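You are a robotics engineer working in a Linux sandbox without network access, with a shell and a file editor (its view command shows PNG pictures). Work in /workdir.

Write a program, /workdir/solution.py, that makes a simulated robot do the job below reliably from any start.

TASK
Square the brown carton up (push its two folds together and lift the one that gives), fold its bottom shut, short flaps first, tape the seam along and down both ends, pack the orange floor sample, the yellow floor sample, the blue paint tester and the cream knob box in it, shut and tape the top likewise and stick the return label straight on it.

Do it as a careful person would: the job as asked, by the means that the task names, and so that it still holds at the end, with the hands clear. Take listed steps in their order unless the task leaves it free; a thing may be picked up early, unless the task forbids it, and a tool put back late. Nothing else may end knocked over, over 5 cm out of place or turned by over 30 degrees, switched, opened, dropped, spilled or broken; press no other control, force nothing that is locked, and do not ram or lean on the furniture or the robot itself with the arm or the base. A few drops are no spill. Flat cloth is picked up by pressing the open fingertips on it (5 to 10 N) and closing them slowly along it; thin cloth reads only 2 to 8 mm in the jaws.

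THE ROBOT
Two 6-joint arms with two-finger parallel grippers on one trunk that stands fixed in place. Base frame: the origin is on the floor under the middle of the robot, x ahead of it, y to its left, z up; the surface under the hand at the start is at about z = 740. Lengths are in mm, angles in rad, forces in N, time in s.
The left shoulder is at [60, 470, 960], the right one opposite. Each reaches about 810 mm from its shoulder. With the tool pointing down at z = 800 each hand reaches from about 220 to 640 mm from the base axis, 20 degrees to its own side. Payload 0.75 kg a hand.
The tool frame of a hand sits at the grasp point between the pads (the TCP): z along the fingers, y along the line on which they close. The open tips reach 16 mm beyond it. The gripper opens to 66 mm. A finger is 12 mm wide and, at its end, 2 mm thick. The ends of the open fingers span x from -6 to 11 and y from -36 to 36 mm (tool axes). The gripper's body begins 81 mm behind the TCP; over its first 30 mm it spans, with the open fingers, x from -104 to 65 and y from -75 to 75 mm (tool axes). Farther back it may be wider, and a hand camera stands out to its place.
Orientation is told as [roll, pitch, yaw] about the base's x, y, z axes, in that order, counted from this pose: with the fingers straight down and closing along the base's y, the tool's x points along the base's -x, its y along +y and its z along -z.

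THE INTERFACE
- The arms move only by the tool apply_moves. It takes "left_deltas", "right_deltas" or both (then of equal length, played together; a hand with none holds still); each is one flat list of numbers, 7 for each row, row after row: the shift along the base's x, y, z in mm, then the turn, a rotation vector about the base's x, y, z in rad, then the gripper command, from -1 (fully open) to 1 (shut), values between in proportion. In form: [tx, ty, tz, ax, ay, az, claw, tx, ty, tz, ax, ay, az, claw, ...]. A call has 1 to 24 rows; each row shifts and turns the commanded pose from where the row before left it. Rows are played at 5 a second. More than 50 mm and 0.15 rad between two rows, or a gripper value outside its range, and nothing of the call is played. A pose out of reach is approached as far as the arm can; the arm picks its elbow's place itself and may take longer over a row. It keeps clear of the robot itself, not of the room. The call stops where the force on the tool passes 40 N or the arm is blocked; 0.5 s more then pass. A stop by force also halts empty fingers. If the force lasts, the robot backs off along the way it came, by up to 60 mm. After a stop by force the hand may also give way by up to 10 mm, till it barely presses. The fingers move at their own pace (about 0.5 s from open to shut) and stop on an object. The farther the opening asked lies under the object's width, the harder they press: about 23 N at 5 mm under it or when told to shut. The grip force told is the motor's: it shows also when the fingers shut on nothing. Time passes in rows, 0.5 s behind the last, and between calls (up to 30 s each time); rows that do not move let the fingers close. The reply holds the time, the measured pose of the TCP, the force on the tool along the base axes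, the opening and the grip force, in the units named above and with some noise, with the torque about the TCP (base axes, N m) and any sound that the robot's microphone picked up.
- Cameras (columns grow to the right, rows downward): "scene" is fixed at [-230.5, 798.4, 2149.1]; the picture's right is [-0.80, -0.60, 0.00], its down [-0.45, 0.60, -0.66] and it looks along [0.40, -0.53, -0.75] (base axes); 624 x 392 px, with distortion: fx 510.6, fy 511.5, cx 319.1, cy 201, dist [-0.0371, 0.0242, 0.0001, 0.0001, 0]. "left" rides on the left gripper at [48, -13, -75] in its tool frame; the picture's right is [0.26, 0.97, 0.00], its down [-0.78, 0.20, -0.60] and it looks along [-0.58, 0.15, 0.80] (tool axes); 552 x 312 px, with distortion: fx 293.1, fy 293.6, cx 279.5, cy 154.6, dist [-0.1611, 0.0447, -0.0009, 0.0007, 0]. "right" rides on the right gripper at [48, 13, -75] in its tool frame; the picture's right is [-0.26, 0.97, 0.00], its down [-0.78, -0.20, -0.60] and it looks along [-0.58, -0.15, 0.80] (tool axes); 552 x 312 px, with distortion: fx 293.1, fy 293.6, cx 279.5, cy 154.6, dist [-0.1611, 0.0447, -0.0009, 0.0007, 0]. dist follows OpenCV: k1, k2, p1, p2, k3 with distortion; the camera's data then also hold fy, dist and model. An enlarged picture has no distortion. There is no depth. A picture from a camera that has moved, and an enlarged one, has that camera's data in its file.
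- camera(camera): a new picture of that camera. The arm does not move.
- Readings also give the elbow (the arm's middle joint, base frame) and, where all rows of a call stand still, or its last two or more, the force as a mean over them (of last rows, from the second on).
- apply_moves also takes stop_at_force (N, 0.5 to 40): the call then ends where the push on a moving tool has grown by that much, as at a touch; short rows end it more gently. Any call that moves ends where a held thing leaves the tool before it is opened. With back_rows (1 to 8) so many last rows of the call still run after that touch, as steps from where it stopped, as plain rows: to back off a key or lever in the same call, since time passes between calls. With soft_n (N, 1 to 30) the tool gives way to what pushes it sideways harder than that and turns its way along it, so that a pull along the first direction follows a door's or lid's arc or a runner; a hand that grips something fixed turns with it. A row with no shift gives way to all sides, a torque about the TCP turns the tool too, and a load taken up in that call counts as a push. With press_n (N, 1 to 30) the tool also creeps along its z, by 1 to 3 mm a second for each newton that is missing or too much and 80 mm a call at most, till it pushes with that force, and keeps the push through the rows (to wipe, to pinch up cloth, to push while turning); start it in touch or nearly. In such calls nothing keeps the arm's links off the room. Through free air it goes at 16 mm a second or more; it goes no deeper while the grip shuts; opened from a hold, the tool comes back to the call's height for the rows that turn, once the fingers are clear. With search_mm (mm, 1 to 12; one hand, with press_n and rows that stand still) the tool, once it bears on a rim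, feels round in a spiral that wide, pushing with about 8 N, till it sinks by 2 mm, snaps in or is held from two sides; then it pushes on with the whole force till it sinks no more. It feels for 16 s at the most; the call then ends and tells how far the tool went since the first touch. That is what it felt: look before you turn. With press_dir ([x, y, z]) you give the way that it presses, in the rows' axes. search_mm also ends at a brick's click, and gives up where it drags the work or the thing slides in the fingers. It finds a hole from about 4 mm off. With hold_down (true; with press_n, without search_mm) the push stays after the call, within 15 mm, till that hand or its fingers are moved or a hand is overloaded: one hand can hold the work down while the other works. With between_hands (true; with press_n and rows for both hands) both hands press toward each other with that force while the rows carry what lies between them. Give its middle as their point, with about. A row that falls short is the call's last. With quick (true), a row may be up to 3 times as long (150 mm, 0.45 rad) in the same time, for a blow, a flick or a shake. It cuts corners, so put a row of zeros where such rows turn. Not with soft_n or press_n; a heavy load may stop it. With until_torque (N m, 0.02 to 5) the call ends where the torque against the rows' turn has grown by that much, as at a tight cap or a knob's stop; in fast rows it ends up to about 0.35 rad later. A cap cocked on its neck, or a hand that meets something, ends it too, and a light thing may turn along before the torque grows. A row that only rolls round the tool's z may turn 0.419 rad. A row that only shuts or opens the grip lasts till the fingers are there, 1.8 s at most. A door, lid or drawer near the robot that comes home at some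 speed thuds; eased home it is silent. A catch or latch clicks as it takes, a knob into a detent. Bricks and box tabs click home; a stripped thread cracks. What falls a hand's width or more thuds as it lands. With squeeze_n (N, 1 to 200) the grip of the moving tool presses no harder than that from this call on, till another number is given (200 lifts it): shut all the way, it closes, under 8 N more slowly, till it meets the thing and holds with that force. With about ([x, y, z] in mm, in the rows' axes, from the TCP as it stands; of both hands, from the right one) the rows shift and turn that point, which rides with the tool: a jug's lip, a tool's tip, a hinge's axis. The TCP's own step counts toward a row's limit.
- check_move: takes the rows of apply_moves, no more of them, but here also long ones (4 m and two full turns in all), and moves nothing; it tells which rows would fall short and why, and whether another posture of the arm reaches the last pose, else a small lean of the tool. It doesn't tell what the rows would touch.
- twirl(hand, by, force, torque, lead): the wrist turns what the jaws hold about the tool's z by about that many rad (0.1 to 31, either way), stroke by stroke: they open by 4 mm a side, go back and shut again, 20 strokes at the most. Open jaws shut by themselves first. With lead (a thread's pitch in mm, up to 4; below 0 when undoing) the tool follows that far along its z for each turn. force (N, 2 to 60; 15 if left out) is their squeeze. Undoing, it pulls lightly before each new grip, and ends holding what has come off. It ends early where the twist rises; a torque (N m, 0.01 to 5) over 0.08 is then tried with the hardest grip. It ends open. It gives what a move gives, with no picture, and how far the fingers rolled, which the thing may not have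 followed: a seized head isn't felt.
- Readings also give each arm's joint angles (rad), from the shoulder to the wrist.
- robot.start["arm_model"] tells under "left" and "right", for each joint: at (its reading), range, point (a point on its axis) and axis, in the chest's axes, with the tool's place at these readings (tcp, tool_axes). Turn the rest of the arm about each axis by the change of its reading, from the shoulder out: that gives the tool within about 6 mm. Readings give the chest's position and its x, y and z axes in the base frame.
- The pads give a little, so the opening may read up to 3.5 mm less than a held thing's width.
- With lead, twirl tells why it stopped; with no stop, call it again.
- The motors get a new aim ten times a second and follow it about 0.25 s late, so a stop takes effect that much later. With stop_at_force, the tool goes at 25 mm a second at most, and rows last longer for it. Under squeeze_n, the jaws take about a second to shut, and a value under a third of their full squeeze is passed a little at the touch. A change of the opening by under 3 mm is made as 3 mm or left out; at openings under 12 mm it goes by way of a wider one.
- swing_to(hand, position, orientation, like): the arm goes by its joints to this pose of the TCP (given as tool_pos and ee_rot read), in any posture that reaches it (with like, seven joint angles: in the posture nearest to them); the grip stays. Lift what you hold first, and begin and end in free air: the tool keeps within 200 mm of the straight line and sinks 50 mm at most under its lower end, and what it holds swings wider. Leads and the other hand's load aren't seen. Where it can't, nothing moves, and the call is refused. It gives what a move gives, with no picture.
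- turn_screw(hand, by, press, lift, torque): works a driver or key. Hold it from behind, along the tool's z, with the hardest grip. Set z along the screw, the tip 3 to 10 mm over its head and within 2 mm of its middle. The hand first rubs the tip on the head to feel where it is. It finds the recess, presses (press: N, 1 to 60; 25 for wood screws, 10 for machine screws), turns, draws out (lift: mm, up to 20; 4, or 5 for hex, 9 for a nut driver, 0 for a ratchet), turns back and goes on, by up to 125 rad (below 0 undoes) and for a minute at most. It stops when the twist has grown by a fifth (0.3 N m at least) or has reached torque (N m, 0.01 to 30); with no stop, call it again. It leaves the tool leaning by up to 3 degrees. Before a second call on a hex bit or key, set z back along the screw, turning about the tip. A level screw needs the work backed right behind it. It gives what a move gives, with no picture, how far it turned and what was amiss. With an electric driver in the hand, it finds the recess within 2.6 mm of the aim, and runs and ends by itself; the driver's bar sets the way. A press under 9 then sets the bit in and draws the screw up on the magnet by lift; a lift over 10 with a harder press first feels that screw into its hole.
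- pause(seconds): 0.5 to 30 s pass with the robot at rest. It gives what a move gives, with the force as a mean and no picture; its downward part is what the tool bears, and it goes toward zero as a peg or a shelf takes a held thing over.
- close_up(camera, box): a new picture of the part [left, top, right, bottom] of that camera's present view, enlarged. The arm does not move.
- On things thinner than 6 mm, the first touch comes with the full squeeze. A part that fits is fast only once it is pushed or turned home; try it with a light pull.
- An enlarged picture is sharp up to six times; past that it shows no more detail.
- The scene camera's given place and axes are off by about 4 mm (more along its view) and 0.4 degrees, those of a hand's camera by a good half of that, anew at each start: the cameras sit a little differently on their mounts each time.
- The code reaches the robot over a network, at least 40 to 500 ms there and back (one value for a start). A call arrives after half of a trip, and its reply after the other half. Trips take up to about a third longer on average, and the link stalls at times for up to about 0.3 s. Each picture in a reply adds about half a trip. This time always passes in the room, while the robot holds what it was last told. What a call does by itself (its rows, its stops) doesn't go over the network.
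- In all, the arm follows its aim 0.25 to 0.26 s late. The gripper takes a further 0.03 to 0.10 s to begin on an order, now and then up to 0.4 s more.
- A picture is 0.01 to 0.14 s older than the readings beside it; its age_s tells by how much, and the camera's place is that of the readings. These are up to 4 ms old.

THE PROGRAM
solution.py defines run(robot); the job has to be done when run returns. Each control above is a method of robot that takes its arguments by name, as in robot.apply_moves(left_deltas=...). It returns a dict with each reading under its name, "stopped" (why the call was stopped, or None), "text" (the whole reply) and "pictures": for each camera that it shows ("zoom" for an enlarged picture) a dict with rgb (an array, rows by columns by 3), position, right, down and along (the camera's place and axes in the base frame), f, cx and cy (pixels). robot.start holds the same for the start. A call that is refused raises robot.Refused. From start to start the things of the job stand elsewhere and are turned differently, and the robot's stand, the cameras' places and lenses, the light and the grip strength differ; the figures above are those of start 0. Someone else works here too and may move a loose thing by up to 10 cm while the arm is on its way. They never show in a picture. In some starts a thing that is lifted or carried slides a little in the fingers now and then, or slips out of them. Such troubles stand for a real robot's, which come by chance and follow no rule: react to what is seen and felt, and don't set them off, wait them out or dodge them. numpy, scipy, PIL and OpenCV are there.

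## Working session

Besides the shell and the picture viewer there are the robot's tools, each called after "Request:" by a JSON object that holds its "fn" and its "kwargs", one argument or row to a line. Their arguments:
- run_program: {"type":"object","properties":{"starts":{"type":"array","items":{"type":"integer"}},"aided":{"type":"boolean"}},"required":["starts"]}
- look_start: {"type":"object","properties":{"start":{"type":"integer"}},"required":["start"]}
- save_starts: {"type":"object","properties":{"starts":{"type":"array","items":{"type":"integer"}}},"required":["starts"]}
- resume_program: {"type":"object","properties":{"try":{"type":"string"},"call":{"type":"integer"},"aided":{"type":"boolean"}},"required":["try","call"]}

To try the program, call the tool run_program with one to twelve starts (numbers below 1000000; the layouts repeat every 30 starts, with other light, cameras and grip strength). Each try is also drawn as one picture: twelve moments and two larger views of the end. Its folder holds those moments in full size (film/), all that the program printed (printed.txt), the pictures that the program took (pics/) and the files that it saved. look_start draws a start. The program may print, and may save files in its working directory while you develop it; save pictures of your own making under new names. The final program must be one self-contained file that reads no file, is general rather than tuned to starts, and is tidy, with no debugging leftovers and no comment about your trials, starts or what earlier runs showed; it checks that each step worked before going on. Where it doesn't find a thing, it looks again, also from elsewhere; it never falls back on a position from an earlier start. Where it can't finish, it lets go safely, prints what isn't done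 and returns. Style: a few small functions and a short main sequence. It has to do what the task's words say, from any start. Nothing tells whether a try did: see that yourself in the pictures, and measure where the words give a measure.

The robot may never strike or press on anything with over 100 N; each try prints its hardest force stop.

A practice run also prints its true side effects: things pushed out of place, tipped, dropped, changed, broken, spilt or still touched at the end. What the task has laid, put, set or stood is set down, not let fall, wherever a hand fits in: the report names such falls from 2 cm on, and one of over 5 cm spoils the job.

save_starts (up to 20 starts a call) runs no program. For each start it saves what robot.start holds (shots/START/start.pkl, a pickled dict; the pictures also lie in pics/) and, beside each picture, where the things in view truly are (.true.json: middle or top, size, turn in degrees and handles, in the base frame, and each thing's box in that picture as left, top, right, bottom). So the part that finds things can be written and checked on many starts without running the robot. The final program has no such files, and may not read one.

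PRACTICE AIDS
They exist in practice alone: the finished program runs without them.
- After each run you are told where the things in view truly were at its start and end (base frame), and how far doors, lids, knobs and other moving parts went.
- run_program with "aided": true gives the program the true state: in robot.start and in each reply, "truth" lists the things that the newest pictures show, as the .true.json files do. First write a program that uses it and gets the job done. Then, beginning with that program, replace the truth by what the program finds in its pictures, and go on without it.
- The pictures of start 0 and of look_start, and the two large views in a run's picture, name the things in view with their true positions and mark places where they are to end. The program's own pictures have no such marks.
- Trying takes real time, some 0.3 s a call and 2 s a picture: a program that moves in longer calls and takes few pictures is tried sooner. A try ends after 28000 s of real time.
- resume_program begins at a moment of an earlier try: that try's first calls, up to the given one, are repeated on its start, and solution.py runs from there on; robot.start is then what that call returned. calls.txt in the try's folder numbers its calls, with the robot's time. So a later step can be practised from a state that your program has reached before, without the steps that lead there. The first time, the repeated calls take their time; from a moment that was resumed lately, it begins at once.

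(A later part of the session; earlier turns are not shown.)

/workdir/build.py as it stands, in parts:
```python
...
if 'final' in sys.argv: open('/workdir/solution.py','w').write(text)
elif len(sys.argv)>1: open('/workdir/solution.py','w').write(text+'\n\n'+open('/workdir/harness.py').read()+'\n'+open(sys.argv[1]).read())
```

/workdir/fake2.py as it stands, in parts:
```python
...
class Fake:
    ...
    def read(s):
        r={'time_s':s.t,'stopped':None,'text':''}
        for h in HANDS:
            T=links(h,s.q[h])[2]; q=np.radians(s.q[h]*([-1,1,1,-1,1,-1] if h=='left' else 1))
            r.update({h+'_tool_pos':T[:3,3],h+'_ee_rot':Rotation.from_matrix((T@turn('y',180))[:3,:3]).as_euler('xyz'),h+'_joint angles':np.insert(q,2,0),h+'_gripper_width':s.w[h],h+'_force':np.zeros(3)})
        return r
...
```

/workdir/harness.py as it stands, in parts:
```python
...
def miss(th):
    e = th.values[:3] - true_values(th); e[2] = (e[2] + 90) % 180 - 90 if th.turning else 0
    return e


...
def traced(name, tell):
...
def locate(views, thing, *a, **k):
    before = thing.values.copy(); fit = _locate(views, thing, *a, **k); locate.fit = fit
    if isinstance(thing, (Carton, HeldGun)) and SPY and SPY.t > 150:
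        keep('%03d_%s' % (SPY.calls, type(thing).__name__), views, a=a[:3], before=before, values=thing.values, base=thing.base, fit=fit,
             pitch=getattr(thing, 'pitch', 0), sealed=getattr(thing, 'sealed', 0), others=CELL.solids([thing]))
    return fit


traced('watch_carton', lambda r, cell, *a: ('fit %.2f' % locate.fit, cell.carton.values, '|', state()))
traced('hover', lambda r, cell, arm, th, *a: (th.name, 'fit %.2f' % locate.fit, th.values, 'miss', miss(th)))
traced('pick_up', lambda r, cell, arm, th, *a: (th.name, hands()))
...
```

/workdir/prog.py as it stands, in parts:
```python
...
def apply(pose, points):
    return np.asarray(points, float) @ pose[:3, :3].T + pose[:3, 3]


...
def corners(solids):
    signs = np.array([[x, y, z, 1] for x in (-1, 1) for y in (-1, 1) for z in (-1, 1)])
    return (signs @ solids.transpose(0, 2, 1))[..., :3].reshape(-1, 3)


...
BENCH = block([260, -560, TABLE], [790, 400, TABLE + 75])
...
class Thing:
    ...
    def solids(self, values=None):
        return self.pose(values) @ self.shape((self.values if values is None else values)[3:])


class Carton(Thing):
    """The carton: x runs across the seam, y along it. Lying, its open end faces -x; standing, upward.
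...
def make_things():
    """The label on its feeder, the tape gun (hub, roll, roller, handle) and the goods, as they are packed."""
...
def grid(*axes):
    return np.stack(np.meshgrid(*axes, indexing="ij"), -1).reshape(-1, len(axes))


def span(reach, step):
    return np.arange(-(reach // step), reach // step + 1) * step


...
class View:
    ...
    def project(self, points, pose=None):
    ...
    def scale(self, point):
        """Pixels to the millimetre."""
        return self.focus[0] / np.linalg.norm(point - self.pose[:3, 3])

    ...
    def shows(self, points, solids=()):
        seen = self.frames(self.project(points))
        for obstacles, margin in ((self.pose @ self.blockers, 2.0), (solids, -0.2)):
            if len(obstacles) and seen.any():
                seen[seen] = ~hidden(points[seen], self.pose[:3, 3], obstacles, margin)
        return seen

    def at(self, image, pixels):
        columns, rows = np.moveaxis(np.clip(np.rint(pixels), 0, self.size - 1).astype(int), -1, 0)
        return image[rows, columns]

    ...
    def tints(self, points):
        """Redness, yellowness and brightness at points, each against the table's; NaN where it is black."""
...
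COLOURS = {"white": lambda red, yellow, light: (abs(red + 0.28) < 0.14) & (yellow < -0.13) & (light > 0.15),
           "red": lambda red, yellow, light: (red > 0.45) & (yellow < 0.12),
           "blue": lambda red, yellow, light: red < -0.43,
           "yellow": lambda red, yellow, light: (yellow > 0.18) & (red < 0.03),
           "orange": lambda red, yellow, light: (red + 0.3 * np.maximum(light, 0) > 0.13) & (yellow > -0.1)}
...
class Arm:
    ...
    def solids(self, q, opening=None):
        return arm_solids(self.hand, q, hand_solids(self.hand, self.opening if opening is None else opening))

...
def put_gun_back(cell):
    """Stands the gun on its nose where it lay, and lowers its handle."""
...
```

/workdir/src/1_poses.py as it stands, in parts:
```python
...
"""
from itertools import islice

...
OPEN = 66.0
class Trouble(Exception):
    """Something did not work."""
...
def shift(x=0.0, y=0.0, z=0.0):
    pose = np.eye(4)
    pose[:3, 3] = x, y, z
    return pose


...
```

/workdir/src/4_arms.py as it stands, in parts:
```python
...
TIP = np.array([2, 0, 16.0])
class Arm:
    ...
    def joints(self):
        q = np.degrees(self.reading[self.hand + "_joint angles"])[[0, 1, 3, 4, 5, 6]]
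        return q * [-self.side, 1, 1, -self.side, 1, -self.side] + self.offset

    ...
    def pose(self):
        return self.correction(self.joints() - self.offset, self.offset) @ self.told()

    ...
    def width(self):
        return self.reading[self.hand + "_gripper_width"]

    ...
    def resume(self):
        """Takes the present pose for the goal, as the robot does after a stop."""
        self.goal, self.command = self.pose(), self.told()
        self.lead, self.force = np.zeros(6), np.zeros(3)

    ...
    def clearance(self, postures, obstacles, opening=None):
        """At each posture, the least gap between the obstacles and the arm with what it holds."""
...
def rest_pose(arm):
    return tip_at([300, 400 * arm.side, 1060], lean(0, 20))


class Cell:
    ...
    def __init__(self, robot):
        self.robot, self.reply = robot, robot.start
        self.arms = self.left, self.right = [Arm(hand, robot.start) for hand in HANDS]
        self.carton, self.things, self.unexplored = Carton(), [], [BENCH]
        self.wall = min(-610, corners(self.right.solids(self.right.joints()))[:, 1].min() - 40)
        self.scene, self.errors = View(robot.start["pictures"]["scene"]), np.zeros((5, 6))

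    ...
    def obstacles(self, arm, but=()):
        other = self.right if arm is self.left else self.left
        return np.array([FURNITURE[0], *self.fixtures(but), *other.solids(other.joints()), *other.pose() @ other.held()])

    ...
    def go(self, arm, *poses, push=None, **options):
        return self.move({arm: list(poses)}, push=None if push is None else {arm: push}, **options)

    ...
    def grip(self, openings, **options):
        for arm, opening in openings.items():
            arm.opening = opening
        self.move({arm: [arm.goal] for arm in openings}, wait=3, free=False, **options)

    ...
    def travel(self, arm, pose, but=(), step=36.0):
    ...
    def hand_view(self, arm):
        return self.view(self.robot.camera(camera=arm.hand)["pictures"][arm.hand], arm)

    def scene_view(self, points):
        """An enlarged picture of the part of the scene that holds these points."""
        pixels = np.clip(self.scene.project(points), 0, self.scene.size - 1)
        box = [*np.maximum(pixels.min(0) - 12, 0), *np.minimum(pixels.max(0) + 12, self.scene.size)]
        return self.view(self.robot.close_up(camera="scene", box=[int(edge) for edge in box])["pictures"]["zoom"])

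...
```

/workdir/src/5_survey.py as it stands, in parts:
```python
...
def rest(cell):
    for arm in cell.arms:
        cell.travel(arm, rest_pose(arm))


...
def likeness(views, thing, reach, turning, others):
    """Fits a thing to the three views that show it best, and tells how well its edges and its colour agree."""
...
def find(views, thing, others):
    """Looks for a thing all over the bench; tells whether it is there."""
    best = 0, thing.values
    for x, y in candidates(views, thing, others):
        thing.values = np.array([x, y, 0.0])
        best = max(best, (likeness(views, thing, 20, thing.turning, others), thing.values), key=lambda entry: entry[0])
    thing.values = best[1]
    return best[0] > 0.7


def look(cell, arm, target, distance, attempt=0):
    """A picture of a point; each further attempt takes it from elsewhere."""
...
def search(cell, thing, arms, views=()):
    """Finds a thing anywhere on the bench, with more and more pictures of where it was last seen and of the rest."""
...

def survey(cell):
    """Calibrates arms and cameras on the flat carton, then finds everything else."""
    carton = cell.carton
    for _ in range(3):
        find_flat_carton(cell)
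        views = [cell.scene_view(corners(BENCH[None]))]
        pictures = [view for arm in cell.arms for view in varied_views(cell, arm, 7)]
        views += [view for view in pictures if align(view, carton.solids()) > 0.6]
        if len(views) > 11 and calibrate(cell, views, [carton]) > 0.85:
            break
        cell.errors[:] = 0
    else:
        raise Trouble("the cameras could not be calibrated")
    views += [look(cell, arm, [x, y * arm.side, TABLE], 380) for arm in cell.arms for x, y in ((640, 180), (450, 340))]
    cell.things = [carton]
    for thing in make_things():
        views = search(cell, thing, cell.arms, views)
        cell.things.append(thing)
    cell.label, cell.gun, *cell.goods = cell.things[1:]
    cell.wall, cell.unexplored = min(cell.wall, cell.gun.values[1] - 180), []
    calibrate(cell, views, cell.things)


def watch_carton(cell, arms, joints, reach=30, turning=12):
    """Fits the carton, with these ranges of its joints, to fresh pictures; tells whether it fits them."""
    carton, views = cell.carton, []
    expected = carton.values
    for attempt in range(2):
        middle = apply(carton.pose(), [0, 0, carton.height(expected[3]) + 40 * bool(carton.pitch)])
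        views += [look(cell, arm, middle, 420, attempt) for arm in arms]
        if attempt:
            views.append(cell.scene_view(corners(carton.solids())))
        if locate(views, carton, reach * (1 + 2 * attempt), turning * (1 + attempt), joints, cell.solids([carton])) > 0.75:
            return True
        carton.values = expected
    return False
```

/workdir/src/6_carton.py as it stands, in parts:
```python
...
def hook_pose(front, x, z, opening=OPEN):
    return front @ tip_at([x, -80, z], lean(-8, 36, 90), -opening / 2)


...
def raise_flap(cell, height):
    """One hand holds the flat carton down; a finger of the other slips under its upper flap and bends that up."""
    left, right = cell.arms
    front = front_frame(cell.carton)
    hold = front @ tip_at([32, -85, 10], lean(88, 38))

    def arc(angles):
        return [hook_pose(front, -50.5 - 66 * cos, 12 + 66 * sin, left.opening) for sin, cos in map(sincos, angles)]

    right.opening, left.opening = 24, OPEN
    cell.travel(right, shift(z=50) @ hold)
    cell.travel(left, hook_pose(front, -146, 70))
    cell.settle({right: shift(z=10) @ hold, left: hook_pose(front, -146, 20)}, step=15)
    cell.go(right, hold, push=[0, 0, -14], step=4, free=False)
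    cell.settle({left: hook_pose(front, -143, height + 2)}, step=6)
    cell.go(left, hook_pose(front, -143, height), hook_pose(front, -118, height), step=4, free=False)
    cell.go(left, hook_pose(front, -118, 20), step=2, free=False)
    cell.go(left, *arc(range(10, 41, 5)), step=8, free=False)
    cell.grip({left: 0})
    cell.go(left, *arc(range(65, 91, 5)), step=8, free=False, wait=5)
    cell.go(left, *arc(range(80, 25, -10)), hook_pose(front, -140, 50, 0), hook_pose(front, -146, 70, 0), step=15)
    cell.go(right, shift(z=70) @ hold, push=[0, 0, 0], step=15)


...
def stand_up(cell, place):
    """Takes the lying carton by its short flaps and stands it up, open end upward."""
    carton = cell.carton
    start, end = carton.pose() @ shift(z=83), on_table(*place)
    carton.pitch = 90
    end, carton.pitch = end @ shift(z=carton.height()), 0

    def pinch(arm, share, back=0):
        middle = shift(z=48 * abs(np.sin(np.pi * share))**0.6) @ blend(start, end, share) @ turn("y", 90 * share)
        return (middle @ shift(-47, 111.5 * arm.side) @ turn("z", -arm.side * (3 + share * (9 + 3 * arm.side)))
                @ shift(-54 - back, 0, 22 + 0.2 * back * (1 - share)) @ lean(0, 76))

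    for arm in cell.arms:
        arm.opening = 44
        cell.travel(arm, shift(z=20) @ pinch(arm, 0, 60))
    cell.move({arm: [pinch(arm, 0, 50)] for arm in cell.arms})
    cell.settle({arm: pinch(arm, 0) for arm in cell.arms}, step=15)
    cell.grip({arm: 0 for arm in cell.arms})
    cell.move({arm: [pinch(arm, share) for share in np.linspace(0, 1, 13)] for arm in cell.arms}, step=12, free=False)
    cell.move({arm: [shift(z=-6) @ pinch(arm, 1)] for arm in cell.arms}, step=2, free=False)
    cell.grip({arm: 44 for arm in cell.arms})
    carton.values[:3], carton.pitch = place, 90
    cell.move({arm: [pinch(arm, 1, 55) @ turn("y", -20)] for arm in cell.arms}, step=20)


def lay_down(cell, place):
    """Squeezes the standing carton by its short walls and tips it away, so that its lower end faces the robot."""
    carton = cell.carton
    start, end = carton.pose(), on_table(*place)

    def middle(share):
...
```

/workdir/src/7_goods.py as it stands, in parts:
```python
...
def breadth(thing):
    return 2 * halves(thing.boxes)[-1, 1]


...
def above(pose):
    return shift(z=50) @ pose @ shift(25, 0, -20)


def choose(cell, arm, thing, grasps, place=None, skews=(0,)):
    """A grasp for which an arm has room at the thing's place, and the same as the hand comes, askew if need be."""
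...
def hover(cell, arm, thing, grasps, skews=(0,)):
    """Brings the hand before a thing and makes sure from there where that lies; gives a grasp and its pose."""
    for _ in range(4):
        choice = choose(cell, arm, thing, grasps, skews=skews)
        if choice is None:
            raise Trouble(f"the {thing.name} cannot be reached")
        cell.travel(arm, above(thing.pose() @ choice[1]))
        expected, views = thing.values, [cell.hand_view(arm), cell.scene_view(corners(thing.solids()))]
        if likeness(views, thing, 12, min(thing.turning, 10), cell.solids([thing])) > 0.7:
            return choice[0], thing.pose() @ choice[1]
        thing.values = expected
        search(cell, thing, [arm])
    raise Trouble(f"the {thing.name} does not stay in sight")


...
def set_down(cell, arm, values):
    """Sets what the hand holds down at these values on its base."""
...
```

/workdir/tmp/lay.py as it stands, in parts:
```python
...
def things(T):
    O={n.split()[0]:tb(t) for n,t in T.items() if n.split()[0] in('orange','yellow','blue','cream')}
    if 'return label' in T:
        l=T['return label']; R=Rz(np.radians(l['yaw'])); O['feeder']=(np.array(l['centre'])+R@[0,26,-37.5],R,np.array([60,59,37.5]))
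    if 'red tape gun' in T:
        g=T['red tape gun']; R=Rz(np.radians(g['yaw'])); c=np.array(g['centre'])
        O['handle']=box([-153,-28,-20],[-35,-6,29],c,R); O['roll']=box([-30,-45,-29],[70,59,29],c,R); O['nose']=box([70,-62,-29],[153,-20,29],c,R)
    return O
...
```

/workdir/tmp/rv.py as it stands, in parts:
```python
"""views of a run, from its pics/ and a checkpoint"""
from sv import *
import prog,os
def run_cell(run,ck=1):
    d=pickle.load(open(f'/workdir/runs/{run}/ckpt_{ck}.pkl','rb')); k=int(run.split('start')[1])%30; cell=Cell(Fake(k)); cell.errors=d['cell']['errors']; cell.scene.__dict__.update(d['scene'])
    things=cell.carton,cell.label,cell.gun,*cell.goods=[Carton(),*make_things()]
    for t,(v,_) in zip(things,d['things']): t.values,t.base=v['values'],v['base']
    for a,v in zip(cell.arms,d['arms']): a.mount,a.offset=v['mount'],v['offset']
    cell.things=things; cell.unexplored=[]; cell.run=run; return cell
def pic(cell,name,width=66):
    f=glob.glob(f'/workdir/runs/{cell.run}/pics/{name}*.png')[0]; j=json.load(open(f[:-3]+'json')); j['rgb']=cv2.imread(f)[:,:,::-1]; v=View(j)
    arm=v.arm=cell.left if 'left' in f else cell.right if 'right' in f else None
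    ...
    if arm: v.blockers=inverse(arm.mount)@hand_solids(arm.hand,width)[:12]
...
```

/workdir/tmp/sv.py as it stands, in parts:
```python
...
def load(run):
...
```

```bash
cd /workdir; for k in 20 0 12 9; do echo "== $k"; cut -c1-200 runs/077_start$k/log.txt | head -24; done; ls runs/077_start20/pics | tail -20; cat tmp/t18.py
```

```text
== 20
53/146 search label [ 643. -200.   -0.] miss [-5.  0. -0.]
53/146 search tape gun [ 483. -302.    5.] miss [-6.  2.  0.]
53/146 search orange sample [301. 295.  31.] miss [-3. -3.  2.]
53/146 search yellow sample [412. 276.  88.] miss [-4.  1.  0.]
53/146 search knob box [479. 366. -83.] miss [-5.  0. -0.]
53/146 search paint tester [627. 254.   0.] miss [-10.   6.   0.]
53/146 survey [[0.3, -0.0, 0.1, -1.2, 0.9, 0.1], [0.3, 0.3, -0.1, -0.3, 0.6, -1.1]] [424. -10.  -0.] [-5.  1. -0.] [-6.  1. -1.] [-4. -4.  2.] [-4. -1.  0.] [-5. -1. -0.] [-10.   3.   0.]
54/160 == checkpoint 1 after find the things
74/204 search TROUBLE the orange sample was not found
74/204 hover TROUBLE the orange sample was not found
74/204 pick_up TROUBLE the orange sample was not found
80/217 let_go
83/222 hover yellow sample fit 0.79 [411. 275.  88.] miss [-5. -0.  0.]
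90/230 pick_up yellow sample l err[ 3. -3.  1.] w48 r err[-2. -0.  1.] w66
97/243 set_down [370 340   0]
97/243 hover TROUBLE the orange sample cannot be reached
97/243 draw_near TROUBLE the orange sample cannot be reached
103/254 let_go
103/254 hover TROUBLE the orange sample cannot be reached
103/254 draw_near TROUBLE the orange sample cannot be reached
109/264 let_go
109/264 hover TROUBLE the orange sample cannot be reached
109/264 draw_near TROUBLE the orange sample cannot be reached
115/273 let_go
== 0
55/159 search label [ 676. -325.   -2.] miss [-2.  3.  1.]
55/159 search tape gun [ 580. -475.   -8.] miss [ 0.  9. -1.]
55/159 search orange sample [317. 172. -78.] miss [-2.  0.  0.]
55/159 search yellow sample [455.  93.  51.] miss [-1. -0.  1.]
55/159 search knob box [635. 182. -88.] miss [-0.  4.  1.]
73/214 search paint tester [ 626. -152.    0.] miss [-1. -2.  0.]
73/214 survey [[1.2, -0.2, 0.3, -2.5, 0.1, 1.1], [0.8, 0.4, -0.0, -1.4, -2.2, -1.4]] [ 391. -185.   11.] [0. 4. 1.] [ 0.  6. -1.] [-1.  1.  0.] [-0.  1.  1.] [-1.  3.  1.] [-2. -1.  0.]
74/220 == checkpoint 1 after find the things
78/226 hover knob box fit 0.72 [635. 181. -88.] miss [-0.  3.  1.]
87/240 pick_up knob box l err[-2.  0. -9.] w47 r err[-2.  2. -4.] w66
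94/255 set_down [330 355 -90]
99/264 search orange sample [317. 180. -76.] miss [-2.  8.  2.]
104/272 search orange sample [317. 180. -76.] miss [-2.  8.  2.]
109/281 search orange sample [317. 180. -76.] miss [-2.  8.  2.]
114/289 search orange sample [317. 177. -76.] miss [-2.  5.  2.]
114/289 hover TROUBLE the orange sample does not stay in sight
114/289 pick_up TROUBLE the orange sample does not stay in sight
118/298   ~ right hand out of reach, approached as far as the arm can: row 6 (row 6: the arm is stretched; short by 11.0 mm and 0.017 rad) ['clear_bench:1491', 'let_go:1458']
118/298 let_go TROUBLE a move was stopped (out of reach)
118/298 STOP in lay the goods ready Trouble('a move was stopped (out of reach)') 
123/306   ~ right hand out of reach, approached as far as the arm can: row 5 (row 5: the arm is stretched; short by 11.0 mm and 0.017 rad) ['let_go:1458']
123/306 let_go TROUBLE a move was stopped (out of reach)
== 12
53/153 search label [ 645. -200.    7.] miss [-3. -2. -0.]
53/153 search tape gun [ 460. -345.  -14.] miss [-3.  1. -1.]
53/153 search orange sample [328. 259.  82.] miss [ 2. -0.  0.]
53/153 search yellow sample [458. 280.  -0.] miss [ 3.  1. -0.]
53/153 search knob box [589.  56.  60.] miss [-2. -1. -1.]
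53/153 search paint tester [451. 379.   0.] miss [-1. -2.  0.]
53/153 survey [[0.7, 0.1, 0.0, -1.7, 0.7, 3.0], [-0.9, 0.3, -0.2, 2.1, 0.7, -2.3]] [401. -20.  22.] [-3. -1. -0.] [-4.  2. -0.] [ 1. -0.  0.] [-1. -1. -0.] [-2. -1. -1.] [-1. -2.  0.]
54/168 == checkpoint 1 after find the things
73/202 search TROUBLE the yellow sample was not found
73/202 hover TROUBLE the yellow sample was not found
73/202 pick_up TROUBLE the yellow sample was not found
79/216 let_go
82/221 hover yellow sample fit 0.84 [452. 278.   0.] miss [-3. -1.  0.]
91/233 pick_up yellow sample l err[ 4. -2.  1.] w48 r err[-0. -1.  1.] w66
98/244 set_down [570 370   0]
103/255 search orange sample [323. 259.  82.] miss [-3. -0. -0.]
106/260 hover orange sample fit 0.75 [325. 259.  81.] miss [-1. -0. -1.]
113/271 pick_up orange sample l err[ 3. -3. -1.] w50 r err[-0. -1.  1.] w66
119/283 set_down [490 295   0]
122/287 hover knob box fit 0.77 [588.  56.  61.] miss [-3. -1. -0.]
129/300 draw_near knob box [548. 156.  61.]
134/310 search knob box [548. 156.  77.] miss [-3.  1. -1.]
137/316 hover knob box fit 0.89 [548. 155.  77.] miss [-3. -0. -1.]
145/328 pick_up knob box l err[ 3.  0. -5.] w44 r err[-1. -1.  1.] w66
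== 9
54/151 search label [ 643. -230.   11.] miss [ 1. -3. -0.]
54/151 search tape gun [ 463. -339.   -3.] miss [-1. -1. -2.]
54/151 search orange sample [571. 203. -65.] miss [ 1. -1.  0.]
54/151 search yellow sample [325. 297. -71.] miss [ 5. -4. -1.]
54/151 search knob box [477. 311.   6.] miss [ 2. -2. -0.]
54/151 search paint tester [456. 227.   0.] miss [ 3. -2.  0.]
54/151 survey [[1.0, -0.1, 0.1, -3.3, -0.8, 0.3], [-0.4, -0.2, 0.3, 0.6, -0.1, -3.0]] [403. -54.  -4.] [ 1. -2.  0.] [-1. -0. -1.] [ 1. -3.  0.] [ 3. -3. -1.] [ 2. -3. -0.] [ 2. -2.  0.]
55/166 == checkpoint 1 after find the things
58/170 hover yellow sample fit 0.98 [322. 298. -71.] miss [ 2. -3. -1.]
66/180 pick_up yellow sample l err[ 4. -3.  1.] w48 r err[3. 0. 8.] w66
72/193 set_down [610 370   0]
77/200 search paint tester [455. 227.   0.] miss [ 2. -2.  0.]
82/207 search paint tester [455. 227.   0.] miss [ 2. -2.  0.]
87/214 search paint tester [455. 227.   0.] miss [ 2. -2.  0.]
92/221 search paint tester [455. 227.   0.] miss [ 2. -2.  0.]
92/221 hover TROUBLE the paint tester does not stay in sight
92/221 pick_up TROUBLE the paint tester does not stay in sight
98/233 let_go
103/242 search paint tester [455. 226.   0.] miss [ 2. -3.  0.]
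108/249 search paint tester [455. 226.   0.] miss [ 2. -3.  0.]
113/256 search paint tester [455. 226.   0.] miss [ 2. -3.  0.]
118/263 search paint tester [455. 227.   0.] miss [ 2. -2.  0.]
118/263 hover TROUBLE the paint tester does not stay in sight
118/263 pick_up TROUBLE the paint tester does not stay in sight
084_left.json
084_left.png
086_left.json
086_left.png
089_left.json
089_left.png
091_left.json
091_left.png
093_left.json
093_left.png
096_left.json
096_left.png
098_left.json
098_left.png
108_left.json
108_left.png
109_zoom.json
109_zoom.png
217_zoom.json
217_zoom.png
from rv import *
cell=run_cell('077_start20'); th=cell.goods[0]; v0=th.values.copy(); ims=[]
names=[os.path.basename(f)[:-4] for f in sorted(glob.glob('/workdir/runs/077_start20/pics/*left.png'))]; print(names)
for n in names[11:17]:
    v=pic(cell,n); th.values=v0.copy(); f=likeness([v],th,12,10,cell.solids([th])); th.values=v0.copy(); g=locate([v],th,12,10,others=cell.solids([th]),step=4); print(n,'%.2f %.2f'%(f,g),th.values-v0); ims.append(draw(v,th.solids()))
sheet(ims,3,460,260)
```

```bash
cd /workdir/tmp; cat > t19.py <<'E'
from rv import *
import collections
S=collections.defaultdict(list)
for run,last in (('077_start20',98),('077_start0',120),('077_start12',95),('077_start9',200)):
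    cell=run_cell(run)
    for f in sorted(glob.glob(f'/workdir/runs/{run}/pics/*.png')):
        n=os.path.basename(f)[:-4]
        if 'scene' in n or 'zoom' in n or int(n[:3])>last: continue
        v=pic(cell,n)
        for th in cell.things[1:]:
            top=apply(th.solids()[0], grid(span(0.5, 0.25), span(0.5, 0.25), [1])); ok=v.shows(top,cell.solids([th]))
            if ok.mean()<.9 or v.scale(top[0])<.6: continue
            t=np.nanmedian(np.array(v.tints(top)),1); S[th.name].append((*t,COLOURS[th.colour](*t),*np.median(v.at(v.rgb,v.project(top)),0),run[9:],n,v.scale(top[0])))
for k,L in S.items():
    print(k,len(L),'ok',sum(l[3] for l in L))
    bad=[l for l in L if not l[3]]
    for l in bad[::max(1,len(bad)//7)]: print('   %.2f %.2f %.2f'%l[:3],l[4:7] and [int(x) for x in l[4:7]],*l[7:9],'%.1f'%l[9])
E
python3 t19.py 2>&1 | grep -v Warn
```

```text
yellow sample 24 ok 20
   -0.10 -0.19 0.28 [198, 165, 144] 9 107_left 1.0
   -0.10 -0.19 0.27 [195, 163, 141] 9 141_left 1.0
   -0.10 -0.19 0.28 [202, 171, 151] 9 147_left 1.0
   -0.10 -0.19 0.29 [205, 173, 151] 9 193_left 1.0
knob box 30 ok 30
paint tester 50 ok 50
tape gun 10 ok 10
label 12 ok 12
orange sample 38 ok 35
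   0.09 -0.06 -0.01 [255, 187, 145] 20 082_left 0.8
   0.03 0.00 0.20 [255, 190, 144] 20 091_left 0.8
   0.11 -0.10 0.34 [236, 152, 107] 12 081_left 0.9
```

```bash
cd /workdir; python3 - <<'E'
import re
def sub(f,a,b):
    s=open(f).read(); assert s.count(a)==1,(f,a,s.count(a)); open(f,'w').write(s.replace(a,b))
sub('src/5_survey.py','''    best = 0, thing.values
    for x, y in candidates''','''    best = 0.7, thing.values
    for x, y in candidates''')
sub('src/5_survey.py','''def survey(cell):''','''def is_there(cell, thing, views, least):
    """Fits a thing to views of the place where it was last seen; it keeps its values if it is not there."""
    expected = thing.values
    there = locate(views, thing, 12, min(thing.turning, 20), others=cell.solids([thing]), step=4) > least
    thing.values = thing.values if there else expected
    return there


def survey(cell):''')
sub('src/7_goods.py','''    for _ in range(4):
        choice = choose(cell, arm, thing, grasps, skews=skews)
        if choice is None:
            raise Trouble(f"the {thing.name} cannot be reached")
        cell.travel(arm, above(thing.pose() @ choice[1]))
        expected, views = thing.values, [cell.hand_view(arm), cell.scene_view(corners(thing.solids()))]
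        if likeness(views, thing, 12, min(thing.turning, 10), cell.solids([thing])) > 0.7:
            return choice[0], thing.pose() @ choice[1]
        thing.values = expected
        search(cell, thing, [arm])
    raise Trouble(f"the {thing.name} does not stay in sight")
''','''    for attempt in range(2):
        views = [look(cell, arm, corners(thing.solids()).mean(0), 300 if thing in (cell.gun, cell.label) else 250, attempt)]
        if not is_there(cell, thing, views, 0.85):
            search(cell, thing, [arm], views)
        choice = choose(cell, arm, thing, grasps, skews=skews)
        if choice is None:
            raise Trouble(f"the {thing.name} cannot be reached")
        cell.travel(arm, above(thing.pose() @ choice[1]))
        if is_there(cell, copy(thing), [cell.hand_view(arm)], 0.5):
            break
    return choice[0], thing.pose() @ choice[1]
''')
sub('src/5_survey.py','''    there = locate(views, thing, 12, min(thing.turning, 20), others=cell.solids([thing]), step=4) > least
''','''    others = cell.solids([other for other in cell.things if other.name == thing.name])
    there = locate(views, thing, 12, min(thing.turning, 20), others=others, step=4) > least
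''')
sub('src/1_poses.py','from itertools import islice','from copy import copy\nfrom itertools import islice')
sub('src/6_carton.py','''    cell.grip({left: 0})
    cell.go(left, *arc(range(65, 91, 5)), step=8, free=False, wait=5)
    cell.go(left, *arc(range(80, 25, -10)), hook_pose(front, -140, 50, 0), hook_pose(front, -146, 70, 0), step=15)
''','''    cell.grip({left: 26})
    cell.go(left, *arc(range(60, 91, 5)), step=8, free=False, wait=5)
    cell.go(left, *arc((80, 70, 60)), step=12, free=False)
    cell.grip({left: OPEN})
    cell.go(left, *arc((35, 25)), hook_pose(front, -140, 45), hook_pose(front, -146, 70), step=15)
''')
sub('src/9_main.py','''    for arm in cell.arms:
        arm.resume()
        arm.contact = TIP
        if arm.load and arm.width() < breadth(arm.load) - 8:
            arm.load = None
        elif arm.load is cell.gun:
            put_gun_back(cell)
        elif arm.load:
            set_down(cell, arm, arm.load.values)
        cell.grip({arm: min(arm.width() + 20, OPEN)}, squeeze_n=200)
        cell.go(arm, arm.goal @ shift(z=-30), shift(z=30) @ arm.goal @ shift(z=-50), step=15)
    rest(cell)
''','''    for arm in cell.arms:
        arm.resume()
        arm.contact = TIP
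        if arm.load and arm.width() < breadth(arm.load) - 8:
            arm.load = None
        with suppress(Trouble):
            if arm.load is cell.gun:
                put_gun_back(cell)
            elif arm.load:
                set_down(cell, arm, arm.load.values)
        with suppress(Trouble):
            cell.grip({arm: min(arm.width() + 20, OPEN)}, squeeze_n=200)
            if arm.clearance([arm.joints()], cell.obstacles(arm)) < 40:
                cell.go(arm, arm.goal @ shift(z=-30), shift(z=30) @ arm.goal @ shift(z=-50), step=15)
    for arm in cell.arms:
        with suppress(Trouble):
            cell.travel(arm, rest_pose(arm))
''')
sub('src/1_poses.py','from copy import copy','from contextlib import suppress\nfrom copy import copy')
sub('src/4_arms.py','''        self.carton, self.things, self.unexplored = Carton(), [], [BENCH]
''','''        self.carton, self.things, self.unexplored = Carton(), [], [BENCH]
        self.label, self.gun, *self.goods = make_things()
''')
sub('src/5_survey.py','''    for thing in make_things():
        views = search(cell, thing, cell.arms, views)
        cell.things.append(thing)
    cell.label, cell.gun, *cell.goods = cell.things[1:]
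''','''    for thing in (cell.label, cell.gun, *cell.goods):
        views = search(cell, thing, cell.arms, views)
        cell.things.append(thing)
''')
sub('harness.py',"traced('hover', lambda r, cell, arm, th, *a: (th.name, 'fit %.2f' % locate.fit, th.values, 'miss', miss(th)))",
"traced('is_there', lambda r, cell, th, *a: (th.name, 'fit %.2f' % locate.fit, th.values, 'miss', miss(th)))")
E
python3 build.py tmp/e0.py; cd tmp; cat t13.py; cat ../fake2.py
```

```text
from off import *
prog.watch_carton=lambda *a,**k: True
prog.likeness=lambda *a,**k: 1
prog.measure_gun=lambda cell: 1
Cell.hand_view=lambda *a: None; Cell.scene_view=lambda *a: None
Arm.width=lambda s: breadth(s.load) if s.load else s.reading[s.hand+'_gripper_width'] if s.opening else s.fake
Arm.fake=0
pu=prog.pick_up
def pick(cell,arm,thing,*a):
    arm.fake=breadth(thing); cell.but=[cell.carton,thing]; pu(cell,arm,thing,*a); arm.fake=0
prog.pick_up=pick
def lg(cell): print('  let_go',sys.exc_info()[1]); raise SystemError
prog.let_go=lg
import time
for k in [int(a) for a in sys.argv[1:]] or range(30):
    r,cell=world(k); c=cell.carton; out=''; rest(cell); cell.worst={}; t0=time.time()
    def S(tag,f,*a):
        global out
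        f(cell,*a); out+=report(cell,tag,6)
    try:
        S('clear',clear_bench); cell.but=[c]; rest(cell); p=flat_place(cell); out+=' '+str(p)
        S('slide',slide,p); S('hook',raise_flap,2); c.values[FAR]=-38; S('lift',lift_wall); rest(cell); S('up',stand_up,FIRST_STAND); S('short',fold_short_flaps); S('long',fold_long_flaps,TAPING_STAND)
        S('take',take_gun); S('tape',run_tape); S('put',put_gun_back); rest(cell); S('lay',lay_down,LYING); rest(cell); S('up2',stand_up,PACKING_STAND); rest(cell)
        for t in cell.goods: S('stow',stow,t)
        S('short2',fold_short_flaps); S('long2',fold_long_flaps,TAPING_STAND); S('take',take_gun); S('tape',run_tape); S('put',put_gun_back); rest(cell); S('slide2',slide,(400,10,15)); rest(cell); cell.but=[cell.label]; S('label',stick_label)
    except (Trouble,SystemError) as e:
        import traceback; out+=' [%s %s]'%(e,[f.name for f in traceback.extract_tb(sys.exc_info()[2])][2:])
    print(k,out,r.n,round(r.t),'%.0fs'%(time.time()-t0),flush=True)
"""offline stand-in: plays rows on the kinematic model"""
import sys; sys.path.insert(0,'/workdir')
from prog import *
import pickle,glob,json
np.set_printoptions(precision=1,suppress=True,linewidth=200)
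def truth(k):
    T={}
    for f in glob.glob(f'/workdir/shots/{k}/pics/*.true.json'): T.update({t['name']:t for t in json.load(open(f))['things']})
    return T
class Fake:
    Refused=Exception
    def __init__(s,k):
        s.start=pickle.load(open(f'/workdir/shots/{k}/start.pkl','rb')); s.q={h:Arm(h,s.start).joints() for h in HANDS}; s.w={h:66. for h in HANDS}; s.t=0; s.n=0; s.watch=None
    def read(s):
        r={'time_s':s.t,'stopped':None,'text':''}
        for h in HANDS:
            T=links(h,s.q[h])[2]; q=np.radians(s.q[h]*([-1,1,1,-1,1,-1] if h=='left' else 1))
            r.update({h+'_tool_pos':T[:3,3],h+'_ee_rot':Rotation.from_matrix((T@turn('y',180))[:3,:3]).as_euler('xyz'),h+'_joint angles':np.insert(q,2,0),h+'_gripper_width':s.w[h],h+'_force':np.zeros(3)})
        return r
    def apply_moves(s,**k):
        s.n+=1; rows={h:np.reshape(k[h+'_deltas'],(-1,7)) for h in HANDS if h+'_deltas' in k}
        for i in range(len(next(iter(rows.values())))):
            for h in rows:
                r=rows[h][i]; assert np.linalg.norm(r[:3])<=50 and np.linalg.norm(r[3:6])<=0.15,(h,r)
                s.q[h]=posture(h,stepped(links(h,s.q[h])[2],r[:6])); s.w[h]=33*(1-r[6])
            s.t+=0.2
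            if s.watch: s.watch(rows)
        s.t+=0.7
        return s.read()
    def pause(s,seconds): s.t+=seconds; return s.read()
```

Request:
{"fn": "run_program", "kwargs": {
  "starts": [20,0,12,9],
  "aided": true
}}

```text
start 20: the program ran to its end; ended at 213 s after 79 calls; force stops 0; side effects: none; picture: runs/078_start20/film.png
truly, at the start (base frame, mm): brown carton middle [428.0, 70.0, 742.0], turned -90.0 degrees; orange floor sample middle [304.0, 298.0, 750.0], turned 29.0 degrees; brown carton inside top [383.0, 70.0, 823.0], turned -90.0 degrees; yellow floor sample middle [416.0, 275.0, 750.0], turned -92.0 degrees; blue paint tester middle [637.0, 248.0, 760.0], turned 18.0 degrees; cream knob box middle [484.0, 366.0, 759.0], turned -83.0 degrees; return label middle [648.0, -200.0, 815.0], turned -90.0 degrees; brown carton back bottom flap middle [337.0, -90.0, 751.0], turned to 0.0 degrees (shut 90.0, open 0.0); brown carton front bottom flap middle [337.0, 70.0, 742.0], turned to 0.0 degrees (shut 90.0, open 0.0); brown carton back wall middle [428.0, -90.0, 751.0], turned to 178.0 degrees (shut 90.0, open 0.0); brown carton left bottom flap middle [341.0, 100.0, 748.0], turned to 0.0 degrees (shut 90.0, open 0.0); brown carton left wall middle [428.0, 100.0, 748.0], turned to 2.0 degrees (shut 90.0, open 0.0); brown carton left top flap middle [515.0, 100.0, 748.0], turned to 0.0 degrees (shut 90.0, open 0.0); brown carton back top flap middle [519.0, -90.0, 751.0], turned to 0.0 degrees (shut 90.0, open 0.0); brown carton front top flap middle [519.0, 70.0, 742.0], turned to 0.0 degrees (shut 90.0, open 0.0); red tape gun middle [452.0, -318.0, 769.0], turned 5.0 degrees
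truly, at the end (base frame, mm): brown carton middle [428.0, 70.0, 742.0], turned -90.0 degrees; orange floor sample middle [304.0, 298.0, 750.0], turned 29.0 degrees; brown carton inside top [383.0, 70.0, 823.0], turned -90.0 degrees; yellow floor sample middle [416.0, 275.0, 750.0], turned -92.0 degrees; blue paint tester middle [637.0, 248.0, 760.0], turned 18.0 degrees; cream knob box middle [484.0, 366.0, 759.0], turned -83.0 degrees; return label middle [648.0, -200.0, 815.0], turned -90.0 degrees; red tape gun middle [452.0, -318.0, 769.0], turned 5.0 degrees
truly, parts that move: brown carton back bottom flap turns from 90 (shut) to 0 (open) degrees: 0 at the start, 0 to 0 on the way, 0 at the end; brown carton front bottom flap turns from 90 (shut) to 0 (open) degrees: 0 at the start, 0 to 0 on the way, 0 at the end; brown carton back wall turns from 90 (shut) to 0 (open) degrees: 178 at the start, 178 to 178 on the way, 178 at the end; brown carton left bottom flap turns from 90 (shut) to 0 (open) degrees: 0 at the start, 0 to 0 on the way, 0 at the end; brown carton left wall turns from 90 (shut) to 0 (open) degrees: 2 at the start, 2 to 2 on the way, 2 at the end; brown carton left top flap turns from 90 (shut) to 0 (open) degrees: 0 at the start, 0 to 0 on the way, 0 at the end; brown carton back top flap turns from 90 (shut) to 0 (open) degrees: 0 at the start, 0 to 0 on the way, 0 at the end; brown carton front top flap turns from 90 (shut) to 0 (open) degrees: 0 at the start, 0 to 0 on the way, 0 at the end
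STOP in find the things the paint tester was not found

start 0: the program ran to its end; ended at 749 s after 308 calls; force stops 0; side effects: none; picture: runs/078_start0/film.png
truly, at the start (base frame, mm): brown carton middle [374.0, -108.0, 742.0], turned -79.0 degrees; orange floor sample middle [319.0, 172.0, 750.0], turned -78.0 degrees; brown carton inside top [330.0, -116.0, 823.0], turned -79.0 degrees; yellow floor sample middle [456.0, 93.0, 750.0], turned 50.0 degrees; blue paint tester middle [627.0, -150.0, 760.0], turned -89.0 degrees; cream knob box middle [635.0, 178.0, 759.0], turned 91.0 degrees; return label middle [678.0, -328.0, 815.0], turned -93.0 degrees; brown carton back wall middle [404.0, -265.0, 751.0], turned to 178.0 degrees (shut 90.0, open 0.0); brown carton back bottom flap middle [315.0, -282.0, 751.0], turned to 0.0 degrees (shut 90.0, open 0.0); brown carton front bottom flap middle [284.0, -125.0, 742.0], turned to 0.0 degrees (shut 90.0, open 0.0); brown carton back top flap middle [494.0, -247.0, 751.0], turned to 0.0 degrees (shut 90.0, open 0.0); brown carton left wall middle [368.0, -78.0, 748.0], turned to 2.0 degrees (shut 90.0, open 0.0); brown carton left bottom flap middle [282.0, -95.0, 748.0], turned to 0.0 degrees (shut 90.0, open 0.0); brown carton front top flap middle [464.0, -90.0, 742.0], turned to 0.0 degrees (shut 90.0, open 0.0); brown carton left top flap middle [454.0, -61.0, 748.0], turned to 0.0 degrees (shut 90.0, open 0.0); red tape gun middle [541.0, -489.0, 769.0], turned -7.0 degrees
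truly, at the end (base frame, mm): brown carton middle [314.0, -108.0, 871.0], turned -53.0 degrees; orange floor sample middle [437.0, 369.0, 750.0], turned -1.0 degrees; brown carton inside top [379.0, -59.0, 916.0], turned -53.0 degrees; yellow floor sample middle [571.0, 369.0, 750.0], turned -1.0 degrees; blue paint tester middle [455.0, 277.0, 760.0], turned 4.0 degrees; cream knob box middle [336.0, 355.0, 759.0], turned 80.0 degrees; return label middle [678.0, -328.0, 815.0], turned -93.0 degrees; brown carton front bottom flap middle [340.0, -89.0, 946.0], turned to 53.4 degrees (shut 90.0, open 0.0); brown carton right bottom flap middle [425.0, -118.0, 915.0], turned to 95.2 degrees (shut 90.0, open 0.0); brown carton right wall middle [448.0, -151.0, 871.0], turned to 87.6 degrees (shut 90.0, open 0.0); brown carton back bottom flap middle [422.0, -35.0, 946.0], turned to 53.4 degrees (shut 90.0, open 0.0); brown carton right top flap middle [448.0, -151.0, 784.0], turned to 0.1 degrees (shut 90.0, open 0.0); brown carton front top flap middle [314.0, -108.0, 780.0], turned to 0.9 degrees (shut 90.0, open 0.0); brown carton left wall middle [313.0, 28.0, 871.0], turned to 87.6 degrees (shut 90.0, open 0.0); red tape gun middle [543.0, -490.0, 769.0], turned -10.0 degrees; brown carton left bottom flap middle [336.0, -6.0, 914.0], turned to 95.7 degrees (shut 90.0, open 0.0)
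truly, parts that move: brown carton back wall turns from 90 (shut) to 0 (open) degrees: 178 at the start, 45 to 178 on the way, 92.4 at the end; brown carton back bottom flap turns from 90 (shut) to 0 (open) degrees: 0 at the start, -67.8 to 90.4 on the way, 53.4 at the end; brown carton front bottom flap turns from 90 (shut) to 0 (open) degrees: 0 at the start, -0.1 to 90.4 on the way, 53.4 at the end; brown carton back top flap turns from 90 (shut) to 0 (open) degrees: 0 at the start, 0 to 3.2 on the way, 3.2 at the end; brown carton left wall turns from 90 (shut) to 0 (open) degrees: 2 at the start, 2 to 135 on the way, 87.6 at the end; brown carton left bottom flap turns from 90 (shut) to 0 (open) degrees: 0 at the start, -11.6 to 166.9 on the way, 95.7 at the end; brown carton front top flap turns from 90 (shut) to 0 (open) degrees: 0 at the start, 0 to 1.9 on the way, 0.9 at the end; brown carton left top flap turns from 90 (shut) to 0 (open) degrees: 0 at the start, 0 to 0 on the way, 0 at the end
STOP in tape its bottom the tape gun was missed

start 12: the program ran to its end; ended at 456 s after 191 calls; force stops 0; side effects: none; picture: runs/078_start12/film.png
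truly, at the start (base frame, mm): brown carton middle [371.0, 54.0, 742.0], turned -67.0 degrees; orange floor sample middle [326.0, 259.0, 750.0], turned -98.0 degrees; brown carton inside top [330.0, 37.0, 823.0], turned -67.0 degrees; yellow floor sample middle [455.0, 279.0, 750.0], turned -180.0 degrees; blue paint tester middle [452.0, 381.0, 760.0], turned 48.0 degrees; cream knob box middle [591.0, 57.0, 759.0], turned -119.0 degrees; return label middle [648.0, -198.0, 815.0], turned -83.0 degrees; brown carton back bottom flap middle [348.0, -128.0, 751.0], turned to 0.0 degrees (shut 90.0, open 0.0); brown carton back wall middle [433.0, -93.0, 751.0], turned to 178.0 degrees (shut 90.0, open 0.0); brown carton front bottom flap middle [287.0, 19.0, 742.0], turned to 0.0 degrees (shut 90.0, open 0.0); brown carton left bottom flap middle [279.0, 49.0, 748.0], turned to 0.0 degrees (shut 90.0, open 0.0); brown carton back top flap middle [517.0, -58.0, 751.0], turned to 0.0 degrees (shut 90.0, open 0.0); brown carton left wall middle [360.0, 82.0, 748.0], turned to 2.0 degrees (shut 90.0, open 0.0); brown carton left top flap middle [441.0, 116.0, 748.0], turned to 0.0 degrees (shut 90.0, open 0.0); brown carton front top flap middle [456.0, 89.0, 742.0], turned to 0.0 degrees (shut 90.0, open 0.0); red tape gun middle [424.0, -347.0, 769.0], turned -13.0 degrees
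truly, at the end (base frame, mm): brown carton middle [500.0, 77.0, 742.0], turned -100.0 degrees; orange floor sample middle [492.0, 295.0, 750.0], turned -180.0 degrees; brown carton inside top [456.0, 84.0, 824.0], turned -100.0 degrees; yellow floor sample middle [573.0, 370.0, 750.0], turned -179.0 degrees; blue paint tester middle [452.0, 381.0, 760.0], turned 48.0 degrees; cream knob box middle [330.0, 355.0, 759.0], turned -100.0 degrees; return label middle [648.0, -198.0, 815.0], turned -83.0 degrees; red tape gun middle [424.0, -347.0, 769.0], turned -13.0 degrees; brown carton left bottom flap middle [419.0, 121.0, 748.0], turned to 0.3 degrees (shut 90.0, open 0.0)
truly, parts that move: brown carton back bottom flap turns from 90 (shut) to 0 (open) degrees: 0 at the start, -60.9 to 0.4 on the way, -29.5 at the end; brown carton back wall turns from 90 (shut) to 0 (open) degrees: 178 at the start, 178 to 178 on the way, 178 at the end; brown carton front bottom flap turns from 90 (shut) to 0 (open) degrees: 0 at the start, -0.1 to 0.1 on the way, 0.1 at the end; brown carton left bottom flap turns from 90 (shut) to 0 (open) degrees: 0 at the start, 0 to 0.3 on the way, 0.3 at the end; brown carton back top flap turns from 90 (shut) to 0 (open) degrees: 0 at the start, -0.1 to 0 on the way, -0.1 at the end; brown carton left wall turns from 90 (shut) to 0 (open) degrees: 2 at the start, 2 to 2 on the way, 2 at the end; brown carton left top flap turns from 90 (shut) to 0 (open) degrees: 0 at the start, -0.3 to 0 on the way, -0.3 at the end; brown carton front top flap turns from 90 (shut) to 0 (open) degrees: 0 at the start, 0 to 0.7 on the way, 0.7 at the end
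STOP in square the carton the carton is not as expected

start 9: the program ran to its end; ended at 609 s after 265 calls; force stops 0; side effects: none; picture: runs/078_start9/film.png
truly, at the start (base frame, mm): brown carton middle [407.0, 27.0, 742.0], turned -94.0 degrees; orange floor sample middle [570.0, 204.0, 750.0], turned -65.0 degrees; brown carton inside top [362.0, 30.0, 823.0], turned -94.0 degrees; yellow floor sample middle [320.0, 301.0, 750.0], turned -70.0 degrees; blue paint tester middle [453.0, 229.0, 760.0], turned -92.0 degrees; cream knob box middle [475.0, 313.0, 759.0], turned -174.0 degrees; return label middle [642.0, -227.0, 815.0], turned -79.0 degrees; brown carton back bottom flap middle [305.0, -126.0, 751.0], turned to 0.0 degrees (shut 90.0, open 0.0); brown carton back wall middle [396.0, -132.0, 751.0], turned to 178.0 degrees (shut 90.0, open 0.0); brown carton front bottom flap middle [316.0, 33.0, 742.0], turned to 0.0 degrees (shut 90.0, open 0.0); brown carton left bottom flap middle [322.0, 63.0, 748.0], turned to 0.0 degrees (shut 90.0, open 0.0); brown carton back top flap middle [487.0, -138.0, 751.0], turned to 0.0 degrees (shut 90.0, open 0.0); brown carton left wall middle [409.0, 57.0, 748.0], turned to 2.0 degrees (shut 90.0, open 0.0); brown carton front top flap middle [498.0, 21.0, 742.0], turned to 0.0 degrees (shut 90.0, open 0.0); brown carton left top flap middle [496.0, 52.0, 748.0], turned to 0.0 degrees (shut 90.0, open 0.0); red tape gun middle [426.0, -347.0, 769.0], turned -1.0 degrees
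truly, at the end (base frame, mm): brown carton middle [317.0, -115.0, 871.0], turned -53.0 degrees; orange floor sample middle [585.0, 298.0, 750.0], turned 0.0 degrees; brown carton inside top [382.0, -65.0, 916.0], turned -53.0 degrees; yellow floor sample middle [608.0, 372.0, 750.0], turned 0.0 degrees; blue paint tester middle [327.0, 372.0, 760.0], turned -96.0 degrees; cream knob box middle [475.0, 313.0, 759.0], turned -174.0 degrees; return label middle [642.0, -227.0, 815.0], turned -79.0 degrees; brown carton front bottom flap middle [343.0, -95.0, 946.0], turned to 53.4 degrees (shut 90.0, open 0.0); brown carton right bottom flap middle [428.0, -124.0, 915.0], turned to 94.0 degrees (shut 90.0, open 0.0); red tape gun middle [427.0, -347.0, 769.0], turned -1.0 degrees; brown carton right wall middle [451.0, -157.0, 871.0], turned to 87.6 degrees (shut 90.0, open 0.0); brown carton back bottom flap middle [425.0, -41.0, 946.0], turned to 53.4 degrees (shut 90.0, open 0.0); brown carton right top flap middle [451.0, -157.0, 784.0], turned to 0.3 degrees (shut 90.0, open 0.0); brown carton front top flap middle [317.0, -115.0, 780.0], turned to -0.0 degrees (shut 90.0, open 0.0); brown carton left bottom flap middle [340.0, -12.0, 915.0], turned to 94.8 degrees (shut 90.0, open 0.0); brown carton left wall middle [317.0, 21.0, 871.0], turned to 87.6 degrees (shut 90.0, open 0.0)
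truly, parts that move: brown carton back bottom flap turns from 90 (shut) to 0 (open) degrees: 0 at the start, -69 to 90.4 on the way, 53.4 at the end; brown carton back wall turns from 90 (shut) to 0 (open) degrees: 178 at the start, 45 to 178 on the way, 92.4 at the end; brown carton front bottom flap turns from 90 (shut) to 0 (open) degrees: 0 at the start, -0.1 to 90.4 on the way, 53.4 at the end; brown carton left bottom flap turns from 90 (shut) to 0 (open) degrees: 0 at the start, -14.2 to 166.9 on the way, 94.8 at the end; brown carton back top flap turns from 90 (shut) to 0 (open) degrees: 0 at the start, 0 to 0.6 on the way, 0.6 at the end; brown carton left wall turns from 90 (shut) to 0 (open) degrees: 2 at the start, 2 to 135 on the way, 87.6 at the end; brown carton front top flap turns from 90 (shut) to 0 (open) degrees: 0 at the start, 0 to 1.3 on the way, -0 at the end; brown carton left top flap turns from 90 (shut) to 0 (open) degrees: 0 at the start, -0.1 to 0 on the way, -0.1 at the end
STOP in tape its bottom the tape gun was missed
```

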